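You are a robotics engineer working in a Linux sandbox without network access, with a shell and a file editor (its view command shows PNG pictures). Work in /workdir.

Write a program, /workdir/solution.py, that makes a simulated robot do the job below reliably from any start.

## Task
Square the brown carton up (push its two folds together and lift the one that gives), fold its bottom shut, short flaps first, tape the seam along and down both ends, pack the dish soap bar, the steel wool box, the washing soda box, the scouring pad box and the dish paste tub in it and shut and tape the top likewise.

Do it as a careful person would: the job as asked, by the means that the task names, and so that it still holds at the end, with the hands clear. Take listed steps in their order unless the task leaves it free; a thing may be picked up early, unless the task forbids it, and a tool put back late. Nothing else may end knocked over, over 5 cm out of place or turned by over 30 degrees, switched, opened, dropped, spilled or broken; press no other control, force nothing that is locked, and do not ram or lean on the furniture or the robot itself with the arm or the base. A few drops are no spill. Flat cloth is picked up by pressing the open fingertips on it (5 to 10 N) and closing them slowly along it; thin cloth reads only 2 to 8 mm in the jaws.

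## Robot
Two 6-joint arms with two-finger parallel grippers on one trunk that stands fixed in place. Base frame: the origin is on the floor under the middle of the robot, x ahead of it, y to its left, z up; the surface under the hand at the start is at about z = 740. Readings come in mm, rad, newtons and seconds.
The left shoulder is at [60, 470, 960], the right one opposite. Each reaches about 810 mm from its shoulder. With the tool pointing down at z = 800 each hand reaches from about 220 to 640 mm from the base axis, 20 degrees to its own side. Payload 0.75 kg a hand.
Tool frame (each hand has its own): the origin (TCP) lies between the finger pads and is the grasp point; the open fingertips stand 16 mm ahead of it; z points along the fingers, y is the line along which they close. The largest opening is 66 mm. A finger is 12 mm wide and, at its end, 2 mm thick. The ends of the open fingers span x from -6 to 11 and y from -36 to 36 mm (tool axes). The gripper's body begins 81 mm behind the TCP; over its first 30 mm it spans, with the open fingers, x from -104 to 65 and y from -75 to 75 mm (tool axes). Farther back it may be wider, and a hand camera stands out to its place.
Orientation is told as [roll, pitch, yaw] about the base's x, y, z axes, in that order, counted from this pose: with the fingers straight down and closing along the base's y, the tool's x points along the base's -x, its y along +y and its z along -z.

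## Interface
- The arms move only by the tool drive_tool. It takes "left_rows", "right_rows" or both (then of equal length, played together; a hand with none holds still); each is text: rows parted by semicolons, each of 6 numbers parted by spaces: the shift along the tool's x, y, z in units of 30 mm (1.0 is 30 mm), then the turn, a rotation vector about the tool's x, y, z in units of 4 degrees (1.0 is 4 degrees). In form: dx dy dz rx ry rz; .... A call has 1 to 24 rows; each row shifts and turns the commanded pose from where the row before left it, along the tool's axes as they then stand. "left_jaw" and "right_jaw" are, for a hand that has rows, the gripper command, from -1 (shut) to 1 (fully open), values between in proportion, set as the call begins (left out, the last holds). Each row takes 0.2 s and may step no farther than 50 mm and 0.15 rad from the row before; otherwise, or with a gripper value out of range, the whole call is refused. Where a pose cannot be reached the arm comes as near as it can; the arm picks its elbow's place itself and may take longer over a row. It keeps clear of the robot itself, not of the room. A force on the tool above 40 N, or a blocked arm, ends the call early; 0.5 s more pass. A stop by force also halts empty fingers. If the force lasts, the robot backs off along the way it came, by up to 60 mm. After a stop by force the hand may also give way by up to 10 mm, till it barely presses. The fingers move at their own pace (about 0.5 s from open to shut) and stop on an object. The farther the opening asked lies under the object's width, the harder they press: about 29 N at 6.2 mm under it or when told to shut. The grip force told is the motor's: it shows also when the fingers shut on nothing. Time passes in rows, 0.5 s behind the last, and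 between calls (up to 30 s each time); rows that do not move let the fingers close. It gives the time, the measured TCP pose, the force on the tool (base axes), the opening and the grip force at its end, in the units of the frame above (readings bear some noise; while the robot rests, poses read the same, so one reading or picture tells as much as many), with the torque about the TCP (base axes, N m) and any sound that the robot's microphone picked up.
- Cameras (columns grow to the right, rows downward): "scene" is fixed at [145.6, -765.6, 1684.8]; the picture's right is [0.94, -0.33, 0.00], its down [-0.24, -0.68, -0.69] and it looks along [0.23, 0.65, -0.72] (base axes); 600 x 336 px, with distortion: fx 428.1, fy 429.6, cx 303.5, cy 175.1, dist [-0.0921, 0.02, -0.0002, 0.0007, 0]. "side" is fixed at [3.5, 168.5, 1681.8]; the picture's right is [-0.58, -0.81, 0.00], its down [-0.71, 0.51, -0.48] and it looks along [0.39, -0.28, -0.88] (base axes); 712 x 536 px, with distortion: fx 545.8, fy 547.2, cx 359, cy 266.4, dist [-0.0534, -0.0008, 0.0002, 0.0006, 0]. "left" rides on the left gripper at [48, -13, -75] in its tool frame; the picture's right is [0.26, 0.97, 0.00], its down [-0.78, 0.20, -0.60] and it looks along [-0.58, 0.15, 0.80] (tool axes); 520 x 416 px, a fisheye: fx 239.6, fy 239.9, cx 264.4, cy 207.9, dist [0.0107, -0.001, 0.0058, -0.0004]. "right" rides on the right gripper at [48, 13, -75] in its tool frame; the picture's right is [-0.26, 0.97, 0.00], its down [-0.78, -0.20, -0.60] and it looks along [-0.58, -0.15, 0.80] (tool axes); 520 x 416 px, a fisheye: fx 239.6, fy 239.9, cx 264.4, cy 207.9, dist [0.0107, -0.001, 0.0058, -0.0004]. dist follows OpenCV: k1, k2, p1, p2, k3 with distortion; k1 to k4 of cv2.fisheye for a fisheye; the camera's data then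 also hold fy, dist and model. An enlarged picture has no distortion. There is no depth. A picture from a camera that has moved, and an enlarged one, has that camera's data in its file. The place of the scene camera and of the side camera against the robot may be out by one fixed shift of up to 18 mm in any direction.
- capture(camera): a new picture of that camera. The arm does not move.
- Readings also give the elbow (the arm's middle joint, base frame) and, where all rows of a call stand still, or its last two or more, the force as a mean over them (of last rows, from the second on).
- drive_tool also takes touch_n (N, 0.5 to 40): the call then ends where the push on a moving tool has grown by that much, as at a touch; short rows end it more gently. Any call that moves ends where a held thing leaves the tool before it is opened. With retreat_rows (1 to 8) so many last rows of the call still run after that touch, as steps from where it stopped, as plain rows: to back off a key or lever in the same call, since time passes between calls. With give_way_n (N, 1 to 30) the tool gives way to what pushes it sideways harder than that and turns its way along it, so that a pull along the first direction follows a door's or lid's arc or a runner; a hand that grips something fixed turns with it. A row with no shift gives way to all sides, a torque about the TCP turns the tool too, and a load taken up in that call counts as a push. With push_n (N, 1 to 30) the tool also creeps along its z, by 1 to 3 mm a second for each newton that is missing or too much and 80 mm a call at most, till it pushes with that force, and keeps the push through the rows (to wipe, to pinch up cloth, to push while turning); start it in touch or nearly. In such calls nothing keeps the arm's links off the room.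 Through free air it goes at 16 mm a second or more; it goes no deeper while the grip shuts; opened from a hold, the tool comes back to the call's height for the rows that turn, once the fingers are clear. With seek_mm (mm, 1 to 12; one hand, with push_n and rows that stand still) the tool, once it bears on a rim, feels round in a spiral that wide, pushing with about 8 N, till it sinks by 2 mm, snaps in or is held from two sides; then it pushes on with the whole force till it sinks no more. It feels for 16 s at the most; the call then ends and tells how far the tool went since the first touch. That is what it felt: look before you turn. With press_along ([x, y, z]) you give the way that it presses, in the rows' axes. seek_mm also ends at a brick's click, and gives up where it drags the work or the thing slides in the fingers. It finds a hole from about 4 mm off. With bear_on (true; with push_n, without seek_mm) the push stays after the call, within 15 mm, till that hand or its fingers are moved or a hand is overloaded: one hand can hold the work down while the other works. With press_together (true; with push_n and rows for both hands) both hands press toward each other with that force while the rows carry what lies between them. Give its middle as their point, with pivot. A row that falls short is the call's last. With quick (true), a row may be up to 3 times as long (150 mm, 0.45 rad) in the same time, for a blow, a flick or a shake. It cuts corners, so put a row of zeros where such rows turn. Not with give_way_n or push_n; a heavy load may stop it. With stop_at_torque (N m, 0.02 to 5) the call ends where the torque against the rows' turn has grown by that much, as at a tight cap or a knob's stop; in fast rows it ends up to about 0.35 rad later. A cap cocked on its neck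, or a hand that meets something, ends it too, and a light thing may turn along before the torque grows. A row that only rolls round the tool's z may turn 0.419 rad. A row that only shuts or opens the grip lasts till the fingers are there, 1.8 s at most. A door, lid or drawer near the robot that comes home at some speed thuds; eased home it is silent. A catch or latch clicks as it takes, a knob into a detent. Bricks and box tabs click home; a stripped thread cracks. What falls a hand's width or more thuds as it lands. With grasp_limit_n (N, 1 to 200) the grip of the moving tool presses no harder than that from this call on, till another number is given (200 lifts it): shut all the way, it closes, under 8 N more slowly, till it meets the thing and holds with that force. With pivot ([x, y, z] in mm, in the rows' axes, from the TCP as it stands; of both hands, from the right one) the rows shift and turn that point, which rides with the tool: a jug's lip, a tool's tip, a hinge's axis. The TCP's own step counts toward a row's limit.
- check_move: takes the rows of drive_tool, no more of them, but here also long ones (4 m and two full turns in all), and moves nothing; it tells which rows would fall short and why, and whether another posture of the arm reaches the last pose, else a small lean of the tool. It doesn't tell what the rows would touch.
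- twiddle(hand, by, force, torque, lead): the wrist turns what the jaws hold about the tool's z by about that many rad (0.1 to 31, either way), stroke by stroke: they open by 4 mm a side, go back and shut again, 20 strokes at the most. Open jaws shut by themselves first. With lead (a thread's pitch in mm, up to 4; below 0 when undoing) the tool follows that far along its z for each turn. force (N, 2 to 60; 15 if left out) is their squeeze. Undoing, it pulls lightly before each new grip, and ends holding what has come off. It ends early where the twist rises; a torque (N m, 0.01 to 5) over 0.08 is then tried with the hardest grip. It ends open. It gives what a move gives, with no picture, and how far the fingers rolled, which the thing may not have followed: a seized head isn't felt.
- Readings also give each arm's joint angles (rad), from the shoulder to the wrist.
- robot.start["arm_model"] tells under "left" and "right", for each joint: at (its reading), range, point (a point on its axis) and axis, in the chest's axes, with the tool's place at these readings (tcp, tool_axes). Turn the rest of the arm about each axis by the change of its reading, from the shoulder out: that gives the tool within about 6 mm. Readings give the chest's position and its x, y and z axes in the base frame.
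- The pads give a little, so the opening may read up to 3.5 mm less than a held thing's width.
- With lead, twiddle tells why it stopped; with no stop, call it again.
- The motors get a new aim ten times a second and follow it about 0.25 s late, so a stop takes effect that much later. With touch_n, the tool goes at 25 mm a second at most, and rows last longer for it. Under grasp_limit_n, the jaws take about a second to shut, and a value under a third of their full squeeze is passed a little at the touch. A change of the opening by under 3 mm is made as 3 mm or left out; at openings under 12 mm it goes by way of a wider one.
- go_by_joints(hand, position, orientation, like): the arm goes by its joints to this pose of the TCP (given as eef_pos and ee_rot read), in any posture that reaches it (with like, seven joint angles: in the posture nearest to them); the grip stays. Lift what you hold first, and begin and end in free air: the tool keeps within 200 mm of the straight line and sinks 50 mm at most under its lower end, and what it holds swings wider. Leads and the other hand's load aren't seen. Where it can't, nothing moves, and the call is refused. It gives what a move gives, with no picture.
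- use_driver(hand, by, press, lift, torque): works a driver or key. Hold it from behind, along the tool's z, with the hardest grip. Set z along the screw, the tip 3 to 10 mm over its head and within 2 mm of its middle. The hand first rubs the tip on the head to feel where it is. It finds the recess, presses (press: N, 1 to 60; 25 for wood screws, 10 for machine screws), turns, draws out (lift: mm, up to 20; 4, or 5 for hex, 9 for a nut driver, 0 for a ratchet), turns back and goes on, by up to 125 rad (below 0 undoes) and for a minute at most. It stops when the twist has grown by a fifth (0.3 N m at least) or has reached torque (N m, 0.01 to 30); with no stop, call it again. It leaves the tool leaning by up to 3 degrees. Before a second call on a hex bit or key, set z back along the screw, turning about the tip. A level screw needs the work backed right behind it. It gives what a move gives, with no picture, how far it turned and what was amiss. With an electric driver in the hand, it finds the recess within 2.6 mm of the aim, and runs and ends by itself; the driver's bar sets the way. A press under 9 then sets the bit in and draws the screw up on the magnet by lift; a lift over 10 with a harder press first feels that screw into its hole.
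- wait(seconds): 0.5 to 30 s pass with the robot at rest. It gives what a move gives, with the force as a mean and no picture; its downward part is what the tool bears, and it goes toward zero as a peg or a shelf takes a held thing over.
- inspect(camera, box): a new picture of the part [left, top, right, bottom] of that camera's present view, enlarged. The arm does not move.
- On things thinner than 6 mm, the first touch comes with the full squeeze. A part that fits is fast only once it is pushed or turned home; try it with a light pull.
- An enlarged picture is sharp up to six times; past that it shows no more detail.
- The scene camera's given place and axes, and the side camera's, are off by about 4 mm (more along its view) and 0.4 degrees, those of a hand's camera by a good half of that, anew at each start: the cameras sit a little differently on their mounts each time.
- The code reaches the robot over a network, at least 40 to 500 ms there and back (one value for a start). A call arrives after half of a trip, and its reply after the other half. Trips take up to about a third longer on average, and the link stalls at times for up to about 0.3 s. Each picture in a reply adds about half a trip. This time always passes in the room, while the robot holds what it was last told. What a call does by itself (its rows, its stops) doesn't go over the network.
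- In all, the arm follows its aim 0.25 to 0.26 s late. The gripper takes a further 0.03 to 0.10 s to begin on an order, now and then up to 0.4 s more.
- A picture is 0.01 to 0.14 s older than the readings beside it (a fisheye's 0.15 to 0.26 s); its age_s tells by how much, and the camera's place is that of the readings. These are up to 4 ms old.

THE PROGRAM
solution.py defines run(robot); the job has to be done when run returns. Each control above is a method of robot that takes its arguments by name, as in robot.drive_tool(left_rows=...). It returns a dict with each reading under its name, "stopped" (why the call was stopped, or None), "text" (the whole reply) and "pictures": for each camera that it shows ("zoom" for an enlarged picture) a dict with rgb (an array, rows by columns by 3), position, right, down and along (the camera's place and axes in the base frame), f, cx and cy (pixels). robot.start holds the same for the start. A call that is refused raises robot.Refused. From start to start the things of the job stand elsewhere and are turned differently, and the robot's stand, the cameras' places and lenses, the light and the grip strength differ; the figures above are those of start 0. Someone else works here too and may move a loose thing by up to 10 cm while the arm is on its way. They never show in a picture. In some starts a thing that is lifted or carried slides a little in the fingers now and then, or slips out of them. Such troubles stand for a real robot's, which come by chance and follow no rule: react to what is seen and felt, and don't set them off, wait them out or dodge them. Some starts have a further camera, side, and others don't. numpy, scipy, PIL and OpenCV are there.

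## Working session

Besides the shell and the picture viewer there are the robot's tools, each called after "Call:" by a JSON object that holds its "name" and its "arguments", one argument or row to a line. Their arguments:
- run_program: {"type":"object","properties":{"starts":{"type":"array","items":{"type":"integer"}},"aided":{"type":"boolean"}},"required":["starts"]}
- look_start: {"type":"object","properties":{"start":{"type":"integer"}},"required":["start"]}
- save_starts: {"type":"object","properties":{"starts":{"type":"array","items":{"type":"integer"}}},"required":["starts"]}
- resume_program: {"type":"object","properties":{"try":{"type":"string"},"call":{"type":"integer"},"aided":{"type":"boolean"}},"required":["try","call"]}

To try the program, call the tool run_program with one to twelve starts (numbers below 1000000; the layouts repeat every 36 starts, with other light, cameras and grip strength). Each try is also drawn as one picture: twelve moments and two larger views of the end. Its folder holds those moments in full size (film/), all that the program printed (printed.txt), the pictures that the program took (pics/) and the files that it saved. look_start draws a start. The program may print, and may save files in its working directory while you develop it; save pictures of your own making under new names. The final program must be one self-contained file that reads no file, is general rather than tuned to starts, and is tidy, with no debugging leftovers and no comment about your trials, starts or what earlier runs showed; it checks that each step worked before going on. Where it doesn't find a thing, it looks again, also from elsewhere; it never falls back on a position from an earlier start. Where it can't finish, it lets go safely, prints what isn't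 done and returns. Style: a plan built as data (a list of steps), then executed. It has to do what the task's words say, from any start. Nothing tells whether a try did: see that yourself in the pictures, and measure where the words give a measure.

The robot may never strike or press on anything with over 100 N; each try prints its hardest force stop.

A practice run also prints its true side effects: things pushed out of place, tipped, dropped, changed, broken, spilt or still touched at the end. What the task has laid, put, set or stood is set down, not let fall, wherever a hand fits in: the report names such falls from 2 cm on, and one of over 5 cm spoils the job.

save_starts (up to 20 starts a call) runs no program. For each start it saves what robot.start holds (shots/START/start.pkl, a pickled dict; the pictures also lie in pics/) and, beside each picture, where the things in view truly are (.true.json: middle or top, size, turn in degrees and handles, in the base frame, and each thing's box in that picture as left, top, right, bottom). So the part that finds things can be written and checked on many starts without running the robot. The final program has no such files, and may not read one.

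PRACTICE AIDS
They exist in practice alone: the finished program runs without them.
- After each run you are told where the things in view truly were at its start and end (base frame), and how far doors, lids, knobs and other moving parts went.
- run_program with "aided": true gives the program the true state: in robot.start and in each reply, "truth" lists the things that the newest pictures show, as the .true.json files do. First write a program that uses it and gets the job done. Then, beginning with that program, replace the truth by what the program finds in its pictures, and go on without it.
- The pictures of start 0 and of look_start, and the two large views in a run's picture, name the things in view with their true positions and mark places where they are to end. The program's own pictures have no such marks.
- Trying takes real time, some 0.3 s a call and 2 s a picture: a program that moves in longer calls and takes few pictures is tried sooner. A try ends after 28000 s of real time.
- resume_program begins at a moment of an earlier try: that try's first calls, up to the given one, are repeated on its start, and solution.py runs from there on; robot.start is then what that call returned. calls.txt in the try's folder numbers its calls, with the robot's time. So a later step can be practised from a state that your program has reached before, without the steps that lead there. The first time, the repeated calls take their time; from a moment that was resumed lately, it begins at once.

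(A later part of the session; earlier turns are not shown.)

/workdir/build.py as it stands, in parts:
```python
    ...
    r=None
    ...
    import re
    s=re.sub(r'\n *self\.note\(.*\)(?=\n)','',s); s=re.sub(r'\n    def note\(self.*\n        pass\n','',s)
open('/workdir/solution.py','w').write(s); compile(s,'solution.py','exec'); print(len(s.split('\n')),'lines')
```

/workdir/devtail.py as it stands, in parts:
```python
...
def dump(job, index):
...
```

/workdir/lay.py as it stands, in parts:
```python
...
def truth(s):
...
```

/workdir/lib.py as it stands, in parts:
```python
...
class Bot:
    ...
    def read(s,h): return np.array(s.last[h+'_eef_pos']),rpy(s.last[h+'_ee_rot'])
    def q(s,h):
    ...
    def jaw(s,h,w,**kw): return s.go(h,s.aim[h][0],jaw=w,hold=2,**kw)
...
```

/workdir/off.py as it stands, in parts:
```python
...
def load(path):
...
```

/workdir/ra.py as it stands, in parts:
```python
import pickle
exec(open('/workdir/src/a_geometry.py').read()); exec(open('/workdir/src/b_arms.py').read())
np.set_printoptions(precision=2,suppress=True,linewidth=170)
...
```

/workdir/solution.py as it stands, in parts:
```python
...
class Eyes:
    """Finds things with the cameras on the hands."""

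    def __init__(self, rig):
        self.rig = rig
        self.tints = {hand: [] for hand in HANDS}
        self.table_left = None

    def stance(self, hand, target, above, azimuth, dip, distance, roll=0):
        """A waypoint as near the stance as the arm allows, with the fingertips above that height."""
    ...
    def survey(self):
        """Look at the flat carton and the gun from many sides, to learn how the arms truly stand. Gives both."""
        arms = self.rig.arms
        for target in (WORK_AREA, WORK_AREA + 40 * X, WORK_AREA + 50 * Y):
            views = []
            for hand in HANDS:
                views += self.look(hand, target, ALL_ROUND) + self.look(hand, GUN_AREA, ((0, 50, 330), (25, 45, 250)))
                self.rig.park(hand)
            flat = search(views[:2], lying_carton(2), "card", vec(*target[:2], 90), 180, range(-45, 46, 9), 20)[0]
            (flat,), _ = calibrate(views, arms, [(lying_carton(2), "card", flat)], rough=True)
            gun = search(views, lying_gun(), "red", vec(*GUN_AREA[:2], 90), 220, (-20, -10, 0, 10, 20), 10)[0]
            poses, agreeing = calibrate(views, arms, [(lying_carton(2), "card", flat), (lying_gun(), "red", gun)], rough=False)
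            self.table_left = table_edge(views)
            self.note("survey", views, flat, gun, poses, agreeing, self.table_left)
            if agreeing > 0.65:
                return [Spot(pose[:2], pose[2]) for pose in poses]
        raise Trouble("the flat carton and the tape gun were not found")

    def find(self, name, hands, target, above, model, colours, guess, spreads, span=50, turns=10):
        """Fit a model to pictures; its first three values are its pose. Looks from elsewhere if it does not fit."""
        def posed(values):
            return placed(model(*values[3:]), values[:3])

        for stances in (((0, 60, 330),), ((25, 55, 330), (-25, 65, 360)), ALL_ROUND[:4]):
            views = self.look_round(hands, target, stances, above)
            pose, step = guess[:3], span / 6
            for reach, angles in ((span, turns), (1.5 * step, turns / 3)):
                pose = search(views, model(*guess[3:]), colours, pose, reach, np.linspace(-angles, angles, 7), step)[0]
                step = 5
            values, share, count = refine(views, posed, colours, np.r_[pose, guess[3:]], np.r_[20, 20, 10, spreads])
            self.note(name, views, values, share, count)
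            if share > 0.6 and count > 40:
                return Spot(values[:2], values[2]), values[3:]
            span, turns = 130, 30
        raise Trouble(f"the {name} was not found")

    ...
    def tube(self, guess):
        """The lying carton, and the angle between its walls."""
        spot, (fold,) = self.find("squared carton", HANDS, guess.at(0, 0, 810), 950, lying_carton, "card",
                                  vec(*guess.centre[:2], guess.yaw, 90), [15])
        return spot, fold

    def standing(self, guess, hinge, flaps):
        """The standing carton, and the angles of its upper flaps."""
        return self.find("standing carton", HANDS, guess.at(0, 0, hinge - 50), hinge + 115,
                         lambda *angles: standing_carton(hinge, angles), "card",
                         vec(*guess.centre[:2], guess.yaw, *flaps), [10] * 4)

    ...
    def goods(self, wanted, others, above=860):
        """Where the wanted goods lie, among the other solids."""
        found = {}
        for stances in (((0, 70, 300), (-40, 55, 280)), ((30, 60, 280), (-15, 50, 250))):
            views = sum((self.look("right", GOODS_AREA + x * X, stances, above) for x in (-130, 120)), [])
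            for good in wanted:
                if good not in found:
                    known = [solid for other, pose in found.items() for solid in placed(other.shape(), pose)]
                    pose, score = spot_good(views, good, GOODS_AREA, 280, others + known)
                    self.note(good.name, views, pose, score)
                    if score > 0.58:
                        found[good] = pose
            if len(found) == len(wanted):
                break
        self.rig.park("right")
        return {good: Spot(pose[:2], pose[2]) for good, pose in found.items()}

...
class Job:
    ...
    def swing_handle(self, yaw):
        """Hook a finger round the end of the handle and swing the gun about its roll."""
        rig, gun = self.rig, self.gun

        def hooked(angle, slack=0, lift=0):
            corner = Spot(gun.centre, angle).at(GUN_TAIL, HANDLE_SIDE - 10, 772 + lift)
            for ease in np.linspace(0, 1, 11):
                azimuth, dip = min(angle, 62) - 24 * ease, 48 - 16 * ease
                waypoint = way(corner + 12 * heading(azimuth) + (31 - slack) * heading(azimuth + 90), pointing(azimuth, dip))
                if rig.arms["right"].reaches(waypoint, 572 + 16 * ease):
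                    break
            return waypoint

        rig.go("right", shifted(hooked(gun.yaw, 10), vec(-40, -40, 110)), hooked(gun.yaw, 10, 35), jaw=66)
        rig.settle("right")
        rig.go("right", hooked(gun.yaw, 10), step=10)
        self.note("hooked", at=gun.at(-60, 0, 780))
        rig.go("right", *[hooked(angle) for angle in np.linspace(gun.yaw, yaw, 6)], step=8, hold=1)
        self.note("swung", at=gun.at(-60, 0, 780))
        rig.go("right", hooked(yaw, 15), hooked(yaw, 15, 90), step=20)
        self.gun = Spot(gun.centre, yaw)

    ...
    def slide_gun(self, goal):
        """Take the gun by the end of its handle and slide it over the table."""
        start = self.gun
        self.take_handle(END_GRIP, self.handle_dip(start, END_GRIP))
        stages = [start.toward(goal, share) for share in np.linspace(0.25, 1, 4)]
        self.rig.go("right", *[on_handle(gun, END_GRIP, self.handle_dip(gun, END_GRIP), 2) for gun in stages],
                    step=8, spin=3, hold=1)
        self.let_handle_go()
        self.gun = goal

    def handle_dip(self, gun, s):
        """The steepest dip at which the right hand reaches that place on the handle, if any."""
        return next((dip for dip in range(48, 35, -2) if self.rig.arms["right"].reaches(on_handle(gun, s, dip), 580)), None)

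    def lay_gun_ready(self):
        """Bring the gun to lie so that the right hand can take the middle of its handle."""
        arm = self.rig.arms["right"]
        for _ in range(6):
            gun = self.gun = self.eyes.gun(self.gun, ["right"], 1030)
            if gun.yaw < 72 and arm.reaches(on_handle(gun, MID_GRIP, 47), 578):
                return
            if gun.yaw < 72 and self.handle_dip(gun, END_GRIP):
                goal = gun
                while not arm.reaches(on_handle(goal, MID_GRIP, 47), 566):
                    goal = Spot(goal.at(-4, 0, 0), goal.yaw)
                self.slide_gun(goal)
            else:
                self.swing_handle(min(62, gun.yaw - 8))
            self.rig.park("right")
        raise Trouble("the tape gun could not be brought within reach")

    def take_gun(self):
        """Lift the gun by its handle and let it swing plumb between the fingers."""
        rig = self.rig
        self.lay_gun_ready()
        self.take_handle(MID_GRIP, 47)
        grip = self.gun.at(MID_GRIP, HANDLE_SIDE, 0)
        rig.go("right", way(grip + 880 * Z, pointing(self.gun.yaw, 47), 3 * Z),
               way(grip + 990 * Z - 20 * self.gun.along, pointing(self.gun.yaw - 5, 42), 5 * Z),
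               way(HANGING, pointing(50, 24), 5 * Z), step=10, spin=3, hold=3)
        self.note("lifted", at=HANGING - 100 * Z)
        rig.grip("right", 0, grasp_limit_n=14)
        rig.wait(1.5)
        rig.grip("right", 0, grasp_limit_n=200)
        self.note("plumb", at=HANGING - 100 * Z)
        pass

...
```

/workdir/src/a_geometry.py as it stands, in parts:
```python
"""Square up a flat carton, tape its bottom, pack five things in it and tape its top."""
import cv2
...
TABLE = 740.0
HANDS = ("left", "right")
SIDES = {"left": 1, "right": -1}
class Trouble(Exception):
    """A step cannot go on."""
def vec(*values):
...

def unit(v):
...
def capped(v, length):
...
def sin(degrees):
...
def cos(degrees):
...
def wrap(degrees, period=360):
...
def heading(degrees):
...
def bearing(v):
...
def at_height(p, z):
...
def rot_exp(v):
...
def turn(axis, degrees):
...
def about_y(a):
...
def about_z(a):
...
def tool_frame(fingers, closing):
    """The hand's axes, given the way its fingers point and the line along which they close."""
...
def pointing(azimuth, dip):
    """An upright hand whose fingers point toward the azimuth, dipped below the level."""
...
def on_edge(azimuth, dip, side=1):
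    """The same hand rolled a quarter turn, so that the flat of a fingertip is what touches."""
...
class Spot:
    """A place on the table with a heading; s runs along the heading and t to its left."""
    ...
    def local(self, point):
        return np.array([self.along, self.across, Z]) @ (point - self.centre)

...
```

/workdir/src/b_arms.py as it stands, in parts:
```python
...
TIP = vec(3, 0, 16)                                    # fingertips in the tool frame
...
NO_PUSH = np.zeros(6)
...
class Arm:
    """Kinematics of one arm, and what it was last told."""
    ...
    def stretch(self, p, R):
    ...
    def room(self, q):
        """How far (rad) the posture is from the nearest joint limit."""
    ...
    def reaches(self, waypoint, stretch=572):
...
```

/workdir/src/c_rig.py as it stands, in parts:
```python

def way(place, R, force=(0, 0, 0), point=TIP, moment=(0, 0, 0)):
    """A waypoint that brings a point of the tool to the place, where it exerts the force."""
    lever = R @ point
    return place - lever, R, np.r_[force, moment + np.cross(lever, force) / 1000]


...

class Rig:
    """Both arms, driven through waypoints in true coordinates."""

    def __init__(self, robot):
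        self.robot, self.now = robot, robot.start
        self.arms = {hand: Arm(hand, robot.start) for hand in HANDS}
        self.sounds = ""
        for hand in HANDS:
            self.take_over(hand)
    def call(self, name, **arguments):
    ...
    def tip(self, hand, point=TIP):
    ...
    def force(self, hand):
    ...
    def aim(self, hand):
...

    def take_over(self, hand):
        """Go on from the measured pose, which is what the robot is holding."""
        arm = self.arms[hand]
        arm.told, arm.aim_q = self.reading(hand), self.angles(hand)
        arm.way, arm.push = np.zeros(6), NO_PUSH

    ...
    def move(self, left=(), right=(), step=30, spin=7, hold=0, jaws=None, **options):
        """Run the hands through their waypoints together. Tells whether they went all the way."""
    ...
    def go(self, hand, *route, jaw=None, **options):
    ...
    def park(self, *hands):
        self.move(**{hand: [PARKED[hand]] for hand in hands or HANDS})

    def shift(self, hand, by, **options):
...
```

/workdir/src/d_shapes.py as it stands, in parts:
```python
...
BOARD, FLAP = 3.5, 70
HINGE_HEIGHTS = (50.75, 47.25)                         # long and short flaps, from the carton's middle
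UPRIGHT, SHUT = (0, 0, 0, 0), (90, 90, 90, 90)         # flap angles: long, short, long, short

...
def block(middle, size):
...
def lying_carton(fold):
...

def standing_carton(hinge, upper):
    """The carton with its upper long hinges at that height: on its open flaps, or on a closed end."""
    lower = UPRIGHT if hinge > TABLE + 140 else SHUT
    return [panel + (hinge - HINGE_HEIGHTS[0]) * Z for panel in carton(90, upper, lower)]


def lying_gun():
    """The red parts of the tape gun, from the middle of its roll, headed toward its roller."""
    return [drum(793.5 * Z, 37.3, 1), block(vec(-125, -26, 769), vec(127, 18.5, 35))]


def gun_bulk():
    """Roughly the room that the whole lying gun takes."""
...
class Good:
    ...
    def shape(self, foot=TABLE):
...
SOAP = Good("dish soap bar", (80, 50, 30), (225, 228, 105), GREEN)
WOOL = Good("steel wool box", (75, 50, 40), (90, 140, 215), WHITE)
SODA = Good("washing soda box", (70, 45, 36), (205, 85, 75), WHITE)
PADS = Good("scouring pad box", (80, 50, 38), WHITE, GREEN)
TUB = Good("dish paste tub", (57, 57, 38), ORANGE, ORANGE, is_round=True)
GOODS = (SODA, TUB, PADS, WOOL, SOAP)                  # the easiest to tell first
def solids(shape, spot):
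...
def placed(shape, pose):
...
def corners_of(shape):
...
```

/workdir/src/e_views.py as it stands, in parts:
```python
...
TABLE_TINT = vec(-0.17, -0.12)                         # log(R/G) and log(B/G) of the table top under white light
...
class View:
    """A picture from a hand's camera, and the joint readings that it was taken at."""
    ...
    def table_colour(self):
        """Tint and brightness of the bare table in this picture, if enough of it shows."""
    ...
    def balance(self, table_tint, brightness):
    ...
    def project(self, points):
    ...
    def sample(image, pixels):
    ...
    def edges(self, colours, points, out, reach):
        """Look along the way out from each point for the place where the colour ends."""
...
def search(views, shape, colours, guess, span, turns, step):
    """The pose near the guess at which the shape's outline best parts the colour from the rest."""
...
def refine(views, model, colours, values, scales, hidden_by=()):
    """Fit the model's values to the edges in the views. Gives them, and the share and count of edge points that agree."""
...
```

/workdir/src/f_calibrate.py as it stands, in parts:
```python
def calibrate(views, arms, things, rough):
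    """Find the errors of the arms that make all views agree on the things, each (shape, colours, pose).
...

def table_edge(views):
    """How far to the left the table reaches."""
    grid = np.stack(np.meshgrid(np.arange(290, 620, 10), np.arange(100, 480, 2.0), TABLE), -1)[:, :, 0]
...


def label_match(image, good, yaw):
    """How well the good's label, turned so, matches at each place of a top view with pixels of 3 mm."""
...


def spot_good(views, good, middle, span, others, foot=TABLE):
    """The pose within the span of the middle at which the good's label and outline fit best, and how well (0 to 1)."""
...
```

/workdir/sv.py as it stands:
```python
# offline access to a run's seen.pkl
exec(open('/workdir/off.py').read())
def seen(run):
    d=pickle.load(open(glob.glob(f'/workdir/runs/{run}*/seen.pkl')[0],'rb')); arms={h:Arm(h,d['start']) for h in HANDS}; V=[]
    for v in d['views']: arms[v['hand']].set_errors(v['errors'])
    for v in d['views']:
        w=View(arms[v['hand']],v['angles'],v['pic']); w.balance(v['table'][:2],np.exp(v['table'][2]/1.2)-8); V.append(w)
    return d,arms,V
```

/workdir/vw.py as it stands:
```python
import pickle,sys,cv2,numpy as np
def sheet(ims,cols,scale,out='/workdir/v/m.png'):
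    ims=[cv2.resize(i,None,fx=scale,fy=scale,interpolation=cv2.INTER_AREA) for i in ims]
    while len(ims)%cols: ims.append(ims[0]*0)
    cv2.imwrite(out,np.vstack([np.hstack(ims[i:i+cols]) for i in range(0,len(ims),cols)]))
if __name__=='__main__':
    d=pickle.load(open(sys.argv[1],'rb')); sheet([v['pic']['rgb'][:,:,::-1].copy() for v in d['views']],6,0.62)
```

```bash
cd /workdir
cat > /tmp/t15.py <<'EOF'
exec(open('/workdir/off.py').read())
from lay import truth
L=pickle.load(open('layouts.pkl','rb'))
for s in range(36):
    T=truth(s); t=T['brown carton']; yaw=t['yaw']+180; c=vec(*t['centre'])-70*heading(yaw); G={}
    for g in (SOAP,WOOL,SODA,PADS,TUB):
        xy=L[s]['items'].get(g.name); G[g.name]=(*xy, T[g.name]['yaw'] if g.name in T else 90) if xy else None
    sh=[t for n,t in T.items() if 'blue t-shirt' in n]
    L[s]['flat']=(c[0],c[1],yaw); L[s]['goods']=G; L[s]['gunyaw']=T['red tape gun']['yaw']%180 if 'red tape gun' in T else 90
    print(s,'c',np.int32([c[0],c[1],yaw]),'hub',np.int32(L[s]['hub']),*[f'{int(v[0])},{int(v[1])},{int(v[2])%180}' if v else None for v in G.values()],'shirt',np.int32(sh[0]['centre'][:2]) if sh else None)
pickle.dump(L,open('layouts.pkl','wb'))
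EOF
python3 /tmp/t15.py
```

```text
0 c [373  41 115] hub [611 143] 293,-170,101 377,-204,94 455,-193,77 543,-201,93 634,-155,177 shirt None
1 c [436 108 118] hub [693 101] 341,-135,14 439,-156,93 533,-126,24 630,-206,89 729,-230,85 shirt None
2 c [438 118  99] hub [608 104] 295,-149,88 367,-133,83 455,-132,116 537,-155,89 642,-218,102 shirt [ 411 -324]
3 c [441   0  90] hub [647  35] 347,-230,86 425,-255,88 506,-255,91 596,-247,72 713,-333,21 shirt None
4 c [358 -61 113] hub [638 -51] 287,-303,87 367,-307,92 455,-281,86 537,-305,89 617,-327,61 shirt [ 411 -474]
5 c [444 -11  88] hub [718  30] 378,-247,98 464,-244,84 544,-248,83 633,-245,79 723,-293,111 shirt None
6 c [436  16  81] hub [650  55] 324,-193,92 453,-222,88 539,-233,110 725,-344,2 646,-201,163 shirt None
7 c [406  17 108] hub [630  66] 308,-244,90 384,-243,81 464,-240,82 557,-216,123 618,-367,177 shirt [ 411 -424]
8 c [464  86 103] hub [672 116] 328,-123,96 411,-150,96 534,-158,81 724,-210,122 618,-151,111 shirt None
9 c [382 -44  82] hub [640 -35] 300,-273,88 392,-272,110 615,-294,95 541,-250,82 689,-299,178 shirt [ 411 -474]
10 c [384 123  98] hub [662 152] 320,-115,85 407,-114,84 475,-113,90 629,-116,118 674,-222,16 shirt None
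11 c [477   4  98] hub [699  13] 335,-228,105 430,-227,91 501,-244,87 583,-211,98 722,-247,102 shirt [ 461 -424]
12 c [413  65  81] hub [652 137] 334,-181,93 425,-174,102 506,-178,74 596,-193,75 690,-268,177 shirt None
13 c [477  84  94] hub [684 119] 339,-129,117 432,-148,92 502,-155,86 579,-131,84 671,-181,50 shirt [ 461 -324]
14 c [392 101  56] hub [668 146] 304,-124,91 396,-147,89 469,-135,105 584,-113,56 697,-209,100 shirt [ 411 -324]
15 c [462 111 102] hub [688 143] 302,-247,89 395,-116,95 503,-111,92 579,-131,85 665,-203,176 shirt None
16 c [388  70 104] hub [626 137] 294,-199,85 365,-161,91 458,-165,101 614,-173,93 629,-341,85 shirt None
17 c [441   0  90] hub [643  25] 337,-246,164 502,-214,159 674,-329,170 587,-255,89 706,-243,19 shirt [ 461 -424]
18 c [461  61  84] hub [627 137] 308,-223,85 427,-152,85 515,-157,81 658,-135,28 698,-248,72 shirt None
19 c [421 -21  72] hub [664 -42] 300,-280,92 378,-301,90 452,-291,88 531,-293,89 631,-305,160 shirt None
20 c [441   0  90] hub [635  14] 344,-255,92 425,-255,88 506,-255,91 587,-255,89 650,-343,76 shirt [ 461 -424]
21 c [350  61  73] hub [624 134] 289,-166,79 377,-191,87 460,-160,83 530,-173,88 616,-154,178 shirt None
22 c [457  24  80] hub [650  -3] 331,-239,46 426,-202,74 507,-212,84 587,-255,89 686,-267,128 shirt None
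23 c [403  22  81] hub [613  35] 297,-224,80 375,-229,91 450,-227,104 595,-237,99 603,-351,129 shirt None
24 c [314 142  95] hub [592 212] 297,-90,88 373,-79,85 460,-71,93 595,-99,66 596,-249,86 shirt None
25 c [421  98  82] hub [609 156] 298,-137,104 694,-255,156 416,-150,119 560,-133,86 647,-142,173 shirt None
26 c [391  50  90] hub [596  57] 294,-205,92 375,-205,88 456,-205,91 537,-205,89 656,-283,2 shirt None
27 c [467   8  96] hub [659  71] 315,-224,101 414,-238,64 521,-219,24 661,-220,3 636,-380,19 shirt None
28 c [442   0  63] hub [685 -42] 324,-230,92 454,-249,78 560,-241,93 652,-341,96 733,-289,1 shirt [ 461 -424]
29 c [449  -2 117] hub [674  19] 330,-236,39 425,-255,88 509,-222,67 593,-255,92 716,-270,28 shirt None
30 c [391  50  90] hub [614  54] 294,-205,92 623,-295,177 383,-213,167 482,-204,88 621,-195,90 shirt [ 411 -374]
31 c [383  90  72] hub [617 154] 509,-145,90 688,-237,91 363,-148,155 599,-246,144 610,-133,24 shirt None
32 c [453  37  88] hub [689  53] 329,-247,84 413,-175,95 503,-219,92 710,-228,3 613,-216,146 shirt [ 461 -424]
33 c [412 129  83] hub [669 104] 324,-163,165 427,-92,79 639,-277,90 518,-123,8 634,-165,10 shirt None
34 c [414 106  69] hub [703  98] 321,-143,108 417,-126,178 506,-118,79 588,-123,94 712,-247,168 shirt None
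35 c [459 -11  73] hub [675  51] 335,-221,126 676,-303,164 446,-262,12 548,-263,13 666,-215,20 shirt [ 461 -424]
```

```bash
cd /workdir && cat > /tmp/t16.py <<'EOF'
exec(open('/workdir/sv.py').read())
d,arms,V=seen('064')
ims=[]
for z in (790,833):
    grid = np.stack(np.meshgrid(np.arange(400, -100, -1.5), np.arange(600, -600, -1.5), z, indexing='ij'), -1)[:, :, 0]
    import lib
    c=pickle.load(open('shots/20/start.pkl','rb'))['pictures']['side']
    uv=lib.project(c,grid.reshape(-1,3)).reshape(*grid.shape[:2],2).astype(np.float32); im=cv2.remap(c['rgb'][:,:,::-1].copy(),uv,None,cv2.INTER_LINEAR); im=np.clip(im*1.8,0,255).astype(np.uint8)
    for x in (100,150,200): cv2.line(im,(0,int((400-x)/1.5)),(30,int((400-x)/1.5)),(0,255,255),1); cv2.line(im,(380,int((400-x)/1.5)),(420,int((400-x)/1.5)),(0,255,255),1)
    ims.append(im)
    rgb=np.array([np.where(np.linalg.norm(w.project(grid)-[262,208],axis=2)[...,None]>250,np.nan,w.sample(w.rgb,w.project(grid))) for w in V[:22]])
    im=np.clip(np.nan_to_num(np.nanmedian(rgb,0))[...,::-1]*1.5,0,255).astype(np.uint8)
    for x in (100,150,200): cv2.line(im,(380,int((400-x)/1.5)),(420,int((400-x)/1.5)),(0,255,255),1)
    ims.append(im)
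sheet(ims,2,1)
EOF
python3 /tmp/t16.py 2>/dev/null
```

```text
(no output)
```

View /workdir/v/m.png

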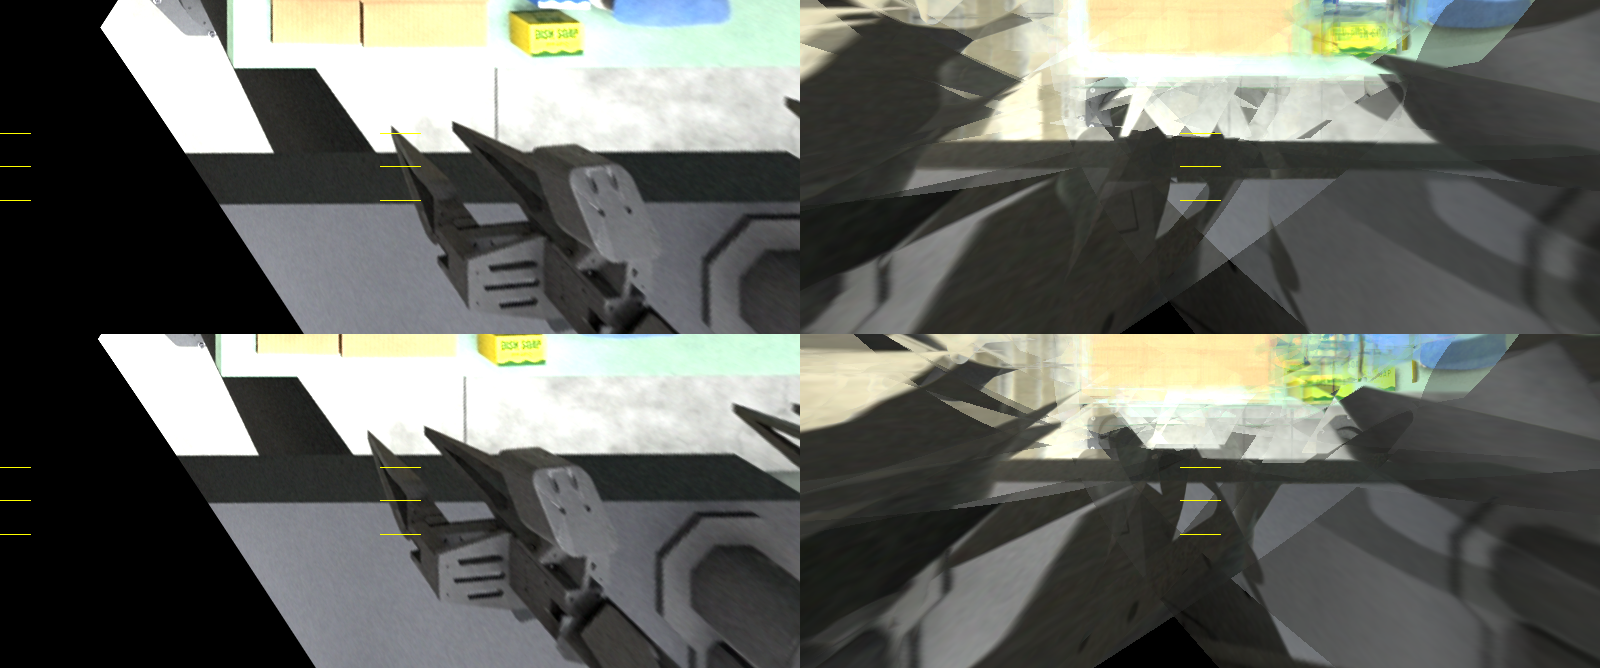

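```bash
cd /workdir && python3 - <<'EOF'
s=open('src/c_rig.py').read()
a=s.index('def way('); b=s.index('class Rig:')
s=s[:a]+'''def wrench(R, point, force):
    """Force and moment at the TCP when a point of the tool exerts the force."""
    return np.r_[force, np.cross(R @ point, force) / 1000]


def way(place, R, force=(0, 0, 0), point=TIP):
    """A waypoint that brings a point of the tool to the place, where it exerts the force."""
    return place - R @ point, R, wrench(R, point, force)


def shifted(waypoint, shift):
    return waypoint[0] + shift, waypoint[1], waypoint[2]


def looking(hand, target, azimuth, dip, distance, roll=0):
    """A waypoint at which the hand's camera sees the target past the open fingers."""
    toward = pointing(azimuth, dip)
    return way(target - distance * toward[:, 2], toward @ about_z(np.radians(roll)) @ about_y(np.radians(12)),
               point=vec(48, -13 * SIDES[hand], -75))


PARKED = {hand: looking(hand, vec(410, 30, 790), -70 * side, 46, 480) for hand, side in SIDES.items()}


'''+s[b:]
s=s.replace('''        self.move(**{hand: [PARKED[hand]] for hand in hands or HANDS})
''','''        """Open the hands and bring them to where they are out of the way and see the work."""
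        away = [hand for hand in hands or HANDS if np.linalg.norm(self.aim(hand)[0] - PARKED[hand][0]) > 1]
        if away:
            self.move(**{hand: [PARKED[hand]] for hand in away}, jaws=dict.fromkeys(away, 66), step=40, spin=8, hold=2)

    def both(self, *stages, **options):
        """Run both hands through stages, each a function from a hand's side (1 left, -1 right) to its waypoint."""
        return self.move(**{hand: [stage(side) for stage in stages] for hand, side in SIDES.items()}, **options)
''')
s=s.replace('''    def take_over(self''','''    def lag(self, hand):
        """How far the fingertips stand from where they were sent."""
        p, R, _ = self.aim(hand)
        return self.tip(hand) - p - R @ TIP

    def take_over(self''')
open('src/c_rig.py','w').write(s)

s=open('src/f_calibrate.py').read()
a=s.index('def table_edge'); b=s.index('def label_match')
s=s[:a]+'''def table_edge(views, out, distances, along):
    """How far in the direction out the table reaches, looked for at these distances and over that stretch."""
    grid = distances[:, None, None] * out + along[:, None] * np.cross(out, Z) + TABLE * Z
    drop = sum(np.nansum(view.share("table", grid - 5 * out) - view.share("table", grid + 5 * out), axis=1)
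               - np.nansum(view.share("card", grid + 5 * out), axis=1) for view in views)
    return distances[drop.argmax()]


'''+s[b:]
open('src/f_calibrate.py','w').write(s)

s=open('src/d_shapes.py').read()
s=s.replace('''UPRIGHT, SHUT = (0, 0, 0, 0), (90, 90, 90, 90)         # flap angles: long, short, long, short''',
'''UPRIGHT, SHUT = (0, 0, 0, 0), (90, 90, 90, 90)         # flap angles: far, left, near, right
ON_FLAPS, ON_BOTTOM = TABLE + 172, TABLE + 102.75      # height of the upper long hinges of the standing carton
HALF_LENGTH, HALF_WIDTH, HALF_HEIGHT = 103.5, 73.5, 120.5   # outside, with the flaps out''')
s=s.replace('lower = UPRIGHT if hinge > TABLE + 140 else SHUT','lower = UPRIGHT if hinge == ON_FLAPS else SHUT')
s=s.replace('''def lying_gun():
    """The red parts of the tape gun, from the middle of its roll, headed toward its roller."""
''','''# The gun's own axes are those of a Spot at the middle of its roll, headed toward its roller, as it lies on its side.
ROLLER, GUN_WEIGHT_AT = vec(107.6, -61, 769), vec(-17, -11, 769)
HANDLE_END, HANDLE_SIDE = -189, -25.5


def lying_gun():
    """The red parts of the tape gun."""
''')
open('src/d_shapes.py','w').write(s)
EOF
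cat > src/g_eyes.py <<'EOF'


# ---------------------------------------------------------------- eyes
# A stance is where a camera looks from: azimuth off the arm's own line, dip, distance and roll.

ALL_ROUND = ((-38, 58, 360), (-10, 62, 340, 75), (0, 68, 380), (38, 58, 360), (0, 62, 340, -75), (0, 55, 240))
WORK_AREA, GUN_AREA, GOODS_AREA = vec(420, 40, 745), vec(660, 40, 770), vec(500, -200, 760)


class Eyes:
    """Finds things with the cameras on the hands."""

    def __init__(self, rig):
        self.rig = rig
        self.tints = {hand: [] for hand in HANDS}
        self.table_near = self.table_left = None

    def picture(self, hand):
        view = View(self.rig.arms[hand], self.rig.angles(hand), self.rig.call("capture", camera=hand)["pictures"][hand])
        tint, brightness = view.table_colour() or (None, 180)
        if tint is not None:
            self.tints[hand].append(tint)
        view.balance(np.median(self.tints[hand] or [TABLE_TINT], axis=0), brightness)
        return view

    def look(self, hand, target, stances, above=860):
        """Pictures of the target from as near the stances as the arm allows, the fingers above that height."""
        arm, views = self.rig.arms[hand], []
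        for azimuth, dip, distance, *roll in stances:
            for dipped in sorted(range(30, 80, 3), key=lambda other: abs(other - dip)):
                waypoint = looking(hand, target, bearing(target - arm.shoulder) + SIDES[hand] * azimuth, dipped,
                                   max(distance, (above + 100 - target[2]) / sin(dipped)), *roll)
                if arm.reaches(waypoint, 560):
                    self.rig.go(hand, waypoint, jaw=66, step=40, spin=8, hold=2)
                    views.append(self.picture(hand))
                    break
        return views

    def from_aside(self, hands):
        self.rig.park(*hands)
        return [self.picture(hand) for hand in hands]

    def survey(self):
        """Look at the flat carton and the gun from many sides, to learn how the arms truly stand. Gives both."""
        arms = self.rig.arms
        for target in (WORK_AREA, WORK_AREA + 40 * X, WORK_AREA + 50 * Y):
            views = self.from_aside(HANDS)
            for hand in HANDS:
                views += self.look(hand, target, ALL_ROUND) + self.look(hand, GUN_AREA, ((25, 45, 250), (0, 50, 330)))
                self.rig.park(hand)
            flat = search(views[2:6:2], lying_carton(2), "card", vec(*target[:2], 90), 180, range(-45, 46, 9), 20)[0]
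            (flat,), _ = calibrate(views, arms, [(lying_carton(2), "card", flat)], rough=True)
            gun = search(views, lying_gun(), "red", vec(*GUN_AREA[:2], 90), 220, (-20, -10, 0, 10, 20), 10)[0]
            poses, agreeing = calibrate(views, arms, [(lying_carton(2), "card", flat), (lying_gun(), "red", gun)], rough=False)
            self.table_left = table_edge(views, Y, np.arange(100, 480, 2.0), np.arange(290, 620, 10))
            self.table_near = -table_edge(views, -X, np.arange(-340, -180, 2.0), np.arange(-450, 150, 10))
            self.note("survey", views, flat, gun, poses, agreeing, self.table_near, self.table_left)
            if agreeing > 0.65:
                return [Spot(pose[:2], pose[2]) for pose in poses]
        raise Trouble("the flat carton and the tape gun were not found")

    def fit(self, name, views, model, colours, guess, spreads, span, turns):
        """Fit a model to the views; its first three values are its pose. Gives nothing if it does not fit."""
        pose, step = guess[:3], max(7, span / 7)
        for reach, angles in ((span, turns), (1.5 * step, turns / 3)):
            pose = search(views, model(*guess[3:]), colours, pose, reach, np.linspace(-angles, angles, 7), step)[0]
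            step = 5
        values, share, count = refine(views, lambda values: placed(model(*values[3:]), values[:3]), colours,
                                      np.r_[pose, guess[3:]], np.r_[20, 20, 10, spreads])
        self.note(name, views, values, share, count)
        return (Spot(values[:2], values[2]), values[3:]) if share > 0.65 and count > 40 else None

    def find(self, name, views, hands, above, model, colours, guess, extras=(), spreads=()):
        """Find a thing near the guess in the views; failing that farther off, and then from elsewhere."""
        start = vec(*guess.centre[:2], guess.yaw, *extras)
        for stances in ((), ((20, 55, 330), (-25, 62, 340))):
            for hand in hands if stances else ():
                views = views[:len(views) * (hand != hands[0])] + self.look(hand, guess.at(0, 0, 790), stances, above)
                self.rig.park(hand)
            for span, turns in ((35, 9), (130, 30)):
                found = self.fit(name, views, model, colours, start, spreads, span, turns)
                if found:
                    return found
        raise Trouble(f"the {name} was not found")

    def flat_carton(self, guess):
        return self.find("flat carton", self.from_aside(HANDS), HANDS, 860, lambda: lying_carton(2), "card", guess)[0]

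    def tube(self, guess):
        """The lying carton, and the angle between its walls."""
        spot, (fold,) = self.find("squared carton", self.from_aside(HANDS), HANDS, 950, lying_carton, "card", guess, [90], [15])
        return spot, fold

    def standing(self, guess, hinge, flaps, hands=HANDS):
        """The standing carton, and the angles of its upper flaps."""
        return self.find("standing carton", self.from_aside(hands), hands, hinge + 115,
                         lambda *angles: standing_carton(hinge, angles), "card", guess, flaps, [10] * 4)

    def gun(self, guess, hand, above):
        views = self.look(hand, guess.at(-50, 0, 775), ((-10, 55, 300),), above)
        return self.find("tape gun", views, [hand], above, lying_gun, "red", guess)[0]

    def held_gun(self, origin, axes):
        """How the gun sits in the right hand, from a guess: a point of the gun is at origin + axes @ point."""
        views = [self.picture(hand) for hand in HANDS]
        p, R = self.rig.pose("right")

        def seated(values):
            spin = rot_exp(values[:3])
            return TIP + spin @ (origin - TIP) + values[3:], spin @ axes

        def model(values):
            at, turned = seated(values)
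            return [p + (at + prism @ turned.T) @ R.T for prism in lying_gun()]

        fits = [refine(views, model, "red", vec(0, swing, 0, 0, 0, 0), vec(0.03, 0.15, 0.03, 8, 2, 8))
                for swing in (0, -0.08, 0.08, -0.2, 0.2)]
        values, share, count = max(fits, key=lambda fit: fit[2])
        self.note("held gun", views, values, share, count, p + R @ (seated(values)[0] + seated(values)[1] @ ROLLER))
        return seated(values)

    def goods(self, wanted, others, above=860):
        """Where the wanted goods lie, among the other solids."""
        found = {}
        for stances in (((0, 70, 300), (-40, 55, 280)), ((30, 60, 280), (-15, 50, 250))):
            views = sum((self.look("right", GOODS_AREA + x * X, stances, above) for x in (-130, 120)), [])
            for good in wanted:
                if good not in found:
                    known = [solid for other, pose in found.items() for solid in placed(other.shape(), pose)]
                    pose, score = spot_good(views, good, GOODS_AREA, 280, others + known)
                    self.note(good.name, views, pose, score)
                    if score > 0.58:
                        found[good] = pose
            if len(found) == len(wanted):
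                break
        return {good: Spot(pose[:2], pose[2]) for good, pose in found.items()}

    def good(self, good, guess, others):
        """Look closely at one of the goods; gives nothing if it is not near the guess."""
        views = []
        for stance in ((-25, 58, 220), (-50, 50, 260), (10, 60, 260)):
            views += self.look("right", guess.at(0, 0, 770), [stance], 880)
            for span in (30, 120) if views else ():
                pose, score = spot_good(views, good, guess.centre, span, others)
                self.note(good.name, views, pose, score)
                if score > 0.58:
                    return Spot(pose[:2], pose[2])

    def note(self, tag, views, *facts):
        pass
EOF
cat > src/m_job.py <<'EOF'


# ---------------------------------------------------------------- the carton
# The carton is a Spot headed along its seam, toward its left end; its across points to the near side.

PLUS_EDGE, MINUS_EDGE = vec(9, 0, 16), vec(-3, 0, 16)  # the two corners of a fingertip
TAPING_YAW = 145                                       # at this heading the right arm can follow the whole seam


class Job:
    """What is known about the table as the work goes on."""

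    def __init__(self, robot):
        self.rig = Rig(robot)
        self.eyes = Eyes(self.rig)
        self.box = self.hinge = self.gun = self.gun_home = self.held = None
        self.flaps = UPRIGHT
        self.goods = {}

    def beside_goods(self, yaw, gap, nearest):
        """A place for the carton that leaves the gap to the goods on the table."""
        spot = Spot(vec(self.eyes.table_near + 110, nearest), yaw)
        corners = np.concatenate([np.zeros((0, 3))] + [corners_of(solids(good.shape(), at)) for good, at in self.goods.items()])
        while (abs(spot.local(corners)[:, :2]) < vec(HALF_LENGTH, HALF_WIDTH) + gap).all(1).any():
            spot = Spot(spot.centre + 3 * Y, yaw)
        return spot

    def station(self, yaw):
        return Spot(self.beside_goods(TAPING_YAW, 25, 30).centre, yaw)

    def see_box(self, guess, flaps, hands=HANDS):
        self.box, self.flaps = self.eyes.standing(guess, self.hinge, flaps, hands)

    def lane(self):
        """The carton's seam, headed the way the tape is laid; its across points to the far side."""
        return Spot(self.box.centre, self.box.yaw - 180)

    def note(self, tag, **where):
        pass


def survey(job):
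    job.box, job.gun = job.eyes.survey()
    job.gun_home = job.gun
    job.goods = job.eyes.goods(GOODS, solids(lying_carton(2), job.box) + solids(gun_bulk(), job.gun))
    job.rig.park()


def slide_box(job, goal, top, newtons):
    """Slide the carton to the goal under a fingertip of each hand."""
    rig, start = job.rig, job.box

    def press(share, lift, force=0):
        def stage(side):
            here, ahead = (start.toward(goal, part).at(side * 88, 0, top + lift) for part in (share, share + 0.1))
            drag = 0.35 * capped(ahead - here, 1) * (share > 0)
            return way(here, pointing(-50 * side, 62), force * (drag - Z))
        return stage

    rig.both(press(0, 120), press(0, 25), jaws={"left": 0, "right": 0})
    rig.both(press(0, 2), press(0, -2, newtons), step=10, hold=1)
    rig.both(*[press(share, -2, newtons) for share in np.linspace(0.1, 1, 6)], step=10, hold=2)
    rig.both(press(1, 10), press(1, 60), step=20)


def line_up(job):
    """Bring the flat carton to where both hands can get at its folds."""
    goal = Spot(vec(408, job.eyes.table_left - 202), 90)
    for _ in range(4):
        if job.box.near(goal, 8, 3):
            return
        slide_box(job, goal, TABLE + 10, 8)
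        job.box = job.eyes.flat_carton(goal)
    raise Trouble("the flat carton could not be lined up")


def square_up(job):
    """Push the folds together, lift the one that gives, and bend the creases past square so that they stay."""
    rig, flat = job.rig, job.box

    def leaning(degrees):
        return tool_frame(flat.along * sin(degrees) - Z * cos(degrees), flat.across)

    def left(s, lift=0, lean=22):
        return way(flat.at(s, 0, TABLE + 12 * sin(lean) - 3 + lift), leaning(-lean), point=PLUS_EDGE)

    def right(s, lift=0):
        return way(flat.at(s, 0, TABLE + 12 * sin(26) - 3 + lift), leaning(26), point=MINUS_EDGE)

    def raised(angle, down):
        """Both hands with the short walls at that angle, while the carton slides to the right."""
        s = 167 - 60 * min(1, (angle - 15) / 70)
        foot = flat.at(s, 0, TABLE + 3.5)
        corner = flat.at(s - 200 - 142 * cos(angle), 0, TABLE + 3.5 + 142 * sin(angle))
        bite = np.interp(angle, [15, 45, 90], [12, 8, 5])
        return (left(s - bite, 0, np.interp(angle, [35, 75], [22, 42])),
                way(corner + bite * unit(foot - corner) - down * Z, leaning(np.interp(angle, [35, 90], [26, 35])),
                    point=MINUS_EDGE))

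    def on_top(angle, down):
        return way(flat.at(-47 - 140 * cos(angle), 0, TABLE + 7 + 140 * sin(angle) - down), leaning(-28), point=MINUS_EDGE)

    rig.move([left(180, 160), left(180, 60)], [right(-178, 160), right(-178, 60)], jaws={"left": 50, "right": 50})
    rig.move([left(180)], [right(-178)], step=10, hold=1)
    rig.move([left(160)], [right(-163)], step=5, hold=1)
    rig.move([left(156), left(153)], [right(-159, 20), right(-154, 32)], step=5, hold=1)
    job.note("opened")
    stages = [raised(angle, np.interp(angle, [70, 88], [0, 18])) for angle in (20, 28, 36, 44, 52, 60, 68, 76, 82, 88)]
    rig.move(*zip(*stages), step=8)
    rig.go("right", raised(90, 30)[1], step=8)
    job.note("up")
    foot = rig.aim("left")
    rig.go("left", shifted(foot, 40 * flat.along + 15 * Z), shifted(foot, 150 * flat.along + 100 * Z), step=15)
    rig.go("left", way(flat.at(240, 0, 960), leaning(-28)), on_top(96, -60), on_top(96, -10))
    rig.go("left", on_top(96, 22), step=8)
    corner = raised(94, 0)[1]
    rig.go("right", shifted(corner, -12 * Z), shifted(corner, 25 * Z - 15 * flat.along), step=8)
    rig.go("right", shifted(corner, 110 * Z - 160 * flat.along))
    rig.go("left", *[on_top(*stage) for stage in ((100, 22), (110, 20), (116, 18), (124, 14), (132, 11), (138, 10))], step=6)
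    job.note("over")
    rig.wait(12)
    rig.go("left", *[on_top(*stage) for stage in ((130, 4), (120, 2), (110, 0), (100, -4), (94, -10), (100, -30))], step=8)
    rig.go("left", on_top(120, -110))
    job.box, fold = job.eyes.tube(Spot(flat.at(5, 0, 0), flat.yaw))


def stand_bottom_up(job):
    """Pinch the upper bottom flap of the lying tube, and swing it up till the tube stands."""
    rig, start, goal = job.rig, job.box, job.station(90)
    aside = np.clip(60 - start.centre[1], -40, 20)

    def pinching(share, lift=0, back=0):
        spot, rolled = start.toward(goal, share), 90 * share
        swung = turn(spot.along, rolled)
        middle = spot.at(0, 0, TABLE + HALF_WIDTH * cos(rolled) + HALF_HEIGHT * sin(rolled) + lift)
        dip = 20 * (1 - share)
        R = swung @ tool_frame(heading(spot.yaw - 118) * cos(dip) - Z * sin(dip), Z)
        return way(middle + swung @ (aside * spot.along + 96 * spot.across + 71.75 * Z) - back * R[:, 2], R)

    rig.go("left", shifted(pinching(0, 0, 50), 110 * Z), pinching(0, 0, 45), jaw=36)
    rig.settle("left")
    rig.go("left", pinching(0), step=10)
    rig.settle("left")
    rig.grip("left", 0)
    job.note("pinched")
    rig.go("left", pinching(0, 18), *[pinching(share, 18) for share in np.linspace(0.1, 1, 10)], step=14, spin=5)
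    rig.go("left", pinching(1, 4), pinching(1, -4), step=6, hold=1)
    rig.grip("left", 36)
    rig.go("left", pinching(1, 50, 15), step=15)
    job.hinge = ON_FLAPS
    job.see_box(goal, UPRIGHT)


def on_flap(hinge, out, R, angle, reach, bite=0, newtons=0):
    """A waypoint with the fingertips on the outside of a flap at that angle, that far from its hinge."""
    normal = out * cos(angle) + Z * sin(angle)
    return way(hinge + reach * (Z * cos(angle) - out * sin(angle)) + (3 - bite) * normal, R, -newtons * normal)


def on_short_flap(job, side, angle, bite=0, newtons=0, reach=36, t=0):
    out, lean = side * job.box.along, np.interp(angle, [60, 120], [25, 10])
    return on_flap(job.box.at(side * 101.75, t, job.hinge - BOARD), out,
                   tool_frame(-Z * cos(lean) - out * sin(lean), job.box.along), angle, reach, bite, newtons)


def push_short_flaps_level(job, t=0):
    def pushing(angle, bite=0, newtons=0, reach=36):
        return lambda side: on_short_flap(job, side, angle, bite, newtons, reach, t)

    job.rig.both(pushing(0, -30, reach=110), pushing(0, -15), jaws={"left": 0, "right": 0})
    job.rig.settle(*HANDS)
    job.rig.both(pushing(0), pushing(15, 0, 3), *[pushing(angle, 0, 4) for angle in (30, 45, 60, 75, 90)], step=8, hold=1)


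def fold_short_flaps(job):
    """Push both short flaps well past level, so that they spring back only to level."""
    def pushing(angle, bite=0, newtons=0):
        return lambda side: on_short_flap(job, side, angle, bite, newtons)

    push_short_flaps_level(job)
    job.rig.both(*[pushing(angle, 0, 4) for angle in (105, 120, 135)], pushing(140, 4, 10), step=8, hold=1)
    job.note("over")
    job.rig.wait(12)
    job.rig.both(*[pushing(angle, -4) for angle in (120, 100, 80)], pushing(70, -90), step=12)
    job.see_box(job.box, (0, 89, 0, 89))


def fold_short_flaps_on_goods(job):
    """Only the left flap has room to go past level; the right one is held down till the near long flap traps it."""
    rig, box = job.rig, job.box

    def near_flap(angle, bite=0, newtons=0, reach=54):
        return on_flap(box.at(60, 71.75, job.hinge), box.across, pointing(box.yaw - 180, 55), angle, reach, bite, newtons)

    push_short_flaps_level(job, -25)
    rig.go("right", on_short_flap(job, -1, 102, 2, 18, t=-25), step=8, hold=1)
    rig.go("left", *[on_short_flap(job, 1, angle, 0, 4, t=-25) for angle in (105, 120, 135)],
           on_short_flap(job, 1, 142, 3, 8, t=-25), step=8, hold=1)
    job.note("over")
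    rig.wait(12)
    rig.go("left", *[on_short_flap(job, 1, angle, -4, t=-25) for angle in (120, 100, 80)],
           on_short_flap(job, 1, 70, -100, t=-25), step=12)
    rig.go("left", near_flap(0, -30, reach=115), near_flap(0, -18))
    rig.settle("left")
    job.note("behind")
    rig.go("left", near_flap(0), *[near_flap(angle, 0, 6) for angle in (15, 30, 45, 60, 75, 88)], step=8, hold=1)
    job.note("trapped")
    rig.wait(6)
    rig.move([near_flap(60, -8), near_flap(45, -80)],
             [on_short_flap(job, -1, 80, -4, t=-25), on_short_flap(job, -1, 70, -100, t=-25)], step=15)
    job.see_box(box, (0, 88, 50, 88))


def take_far_flap(job, goal):
    """The left hand pinches the far long flap and takes the carton to the goal by it."""
    rig, start = job.rig, job.box

    def pinching(share, z):
        spot = start.toward(goal, share)
        return way(spot.at(30, -71.75, job.hinge + z), tool_frame(-0.45 * spot.along - Z, -spot.across))

    rig.go("left", pinching(0, 95), jaw=36)
    rig.settle("left")
    rig.go("left", pinching(0, 40), step=15)
    rig.settle("left")
    rig.grip("left", 0)
    rig.go("left", *[pinching(share, 41) for share in np.linspace(0.1, 1, 10)], step=14, hold=1)
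    rig.settle("left")
    job.box = goal
    job.note("turned")


def let_flap_go(job):
    p, R, _ = job.rig.aim("left")
    job.rig.go("left", (p, R, NO_PUSH), jaw=36, hold=2)
    job.rig.shift("left", -65 * R[:, 2])


def bring_box(job, goal):
    for _ in range(3):
        if job.box.near(goal, 14, 6):
            return
        take_far_flap(job, goal)
        let_flap_go(job)
        job.see_box(goal, job.flaps)
    raise Trouble("the carton could not be put in place")


def on_lid(job, s, t, lift, newtons=0):
    lane = job.lane()
    return way(lane.at(s, t, job.hinge + lift), on_edge(lane.yaw - 80, 45, -1), -newtons * Z)


def fold_long_flaps(job):
    """Turn the carton for taping and fold its long flaps. The left hand ends up holding both down."""
    rig = job.rig

    def pushing(hand, angle, bite=0, newtons=0, reach=54):
        lane, side = job.lane(), SIDES[hand]
        R = on_lid(job, 0, 0, 0)[1] if hand == "left" else pointing(lane.yaw + 90, 45)
        return on_flap(lane.at(5 + 35 * side, side * 71.75, job.hinge), side * lane.across, R, angle, reach, bite, newtons)

    def fold(hand, start):
        rig.go(hand, pushing(hand, 0, -50, reach=120), pushing(hand, start, -15), jaw=0)
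        rig.settle(hand)
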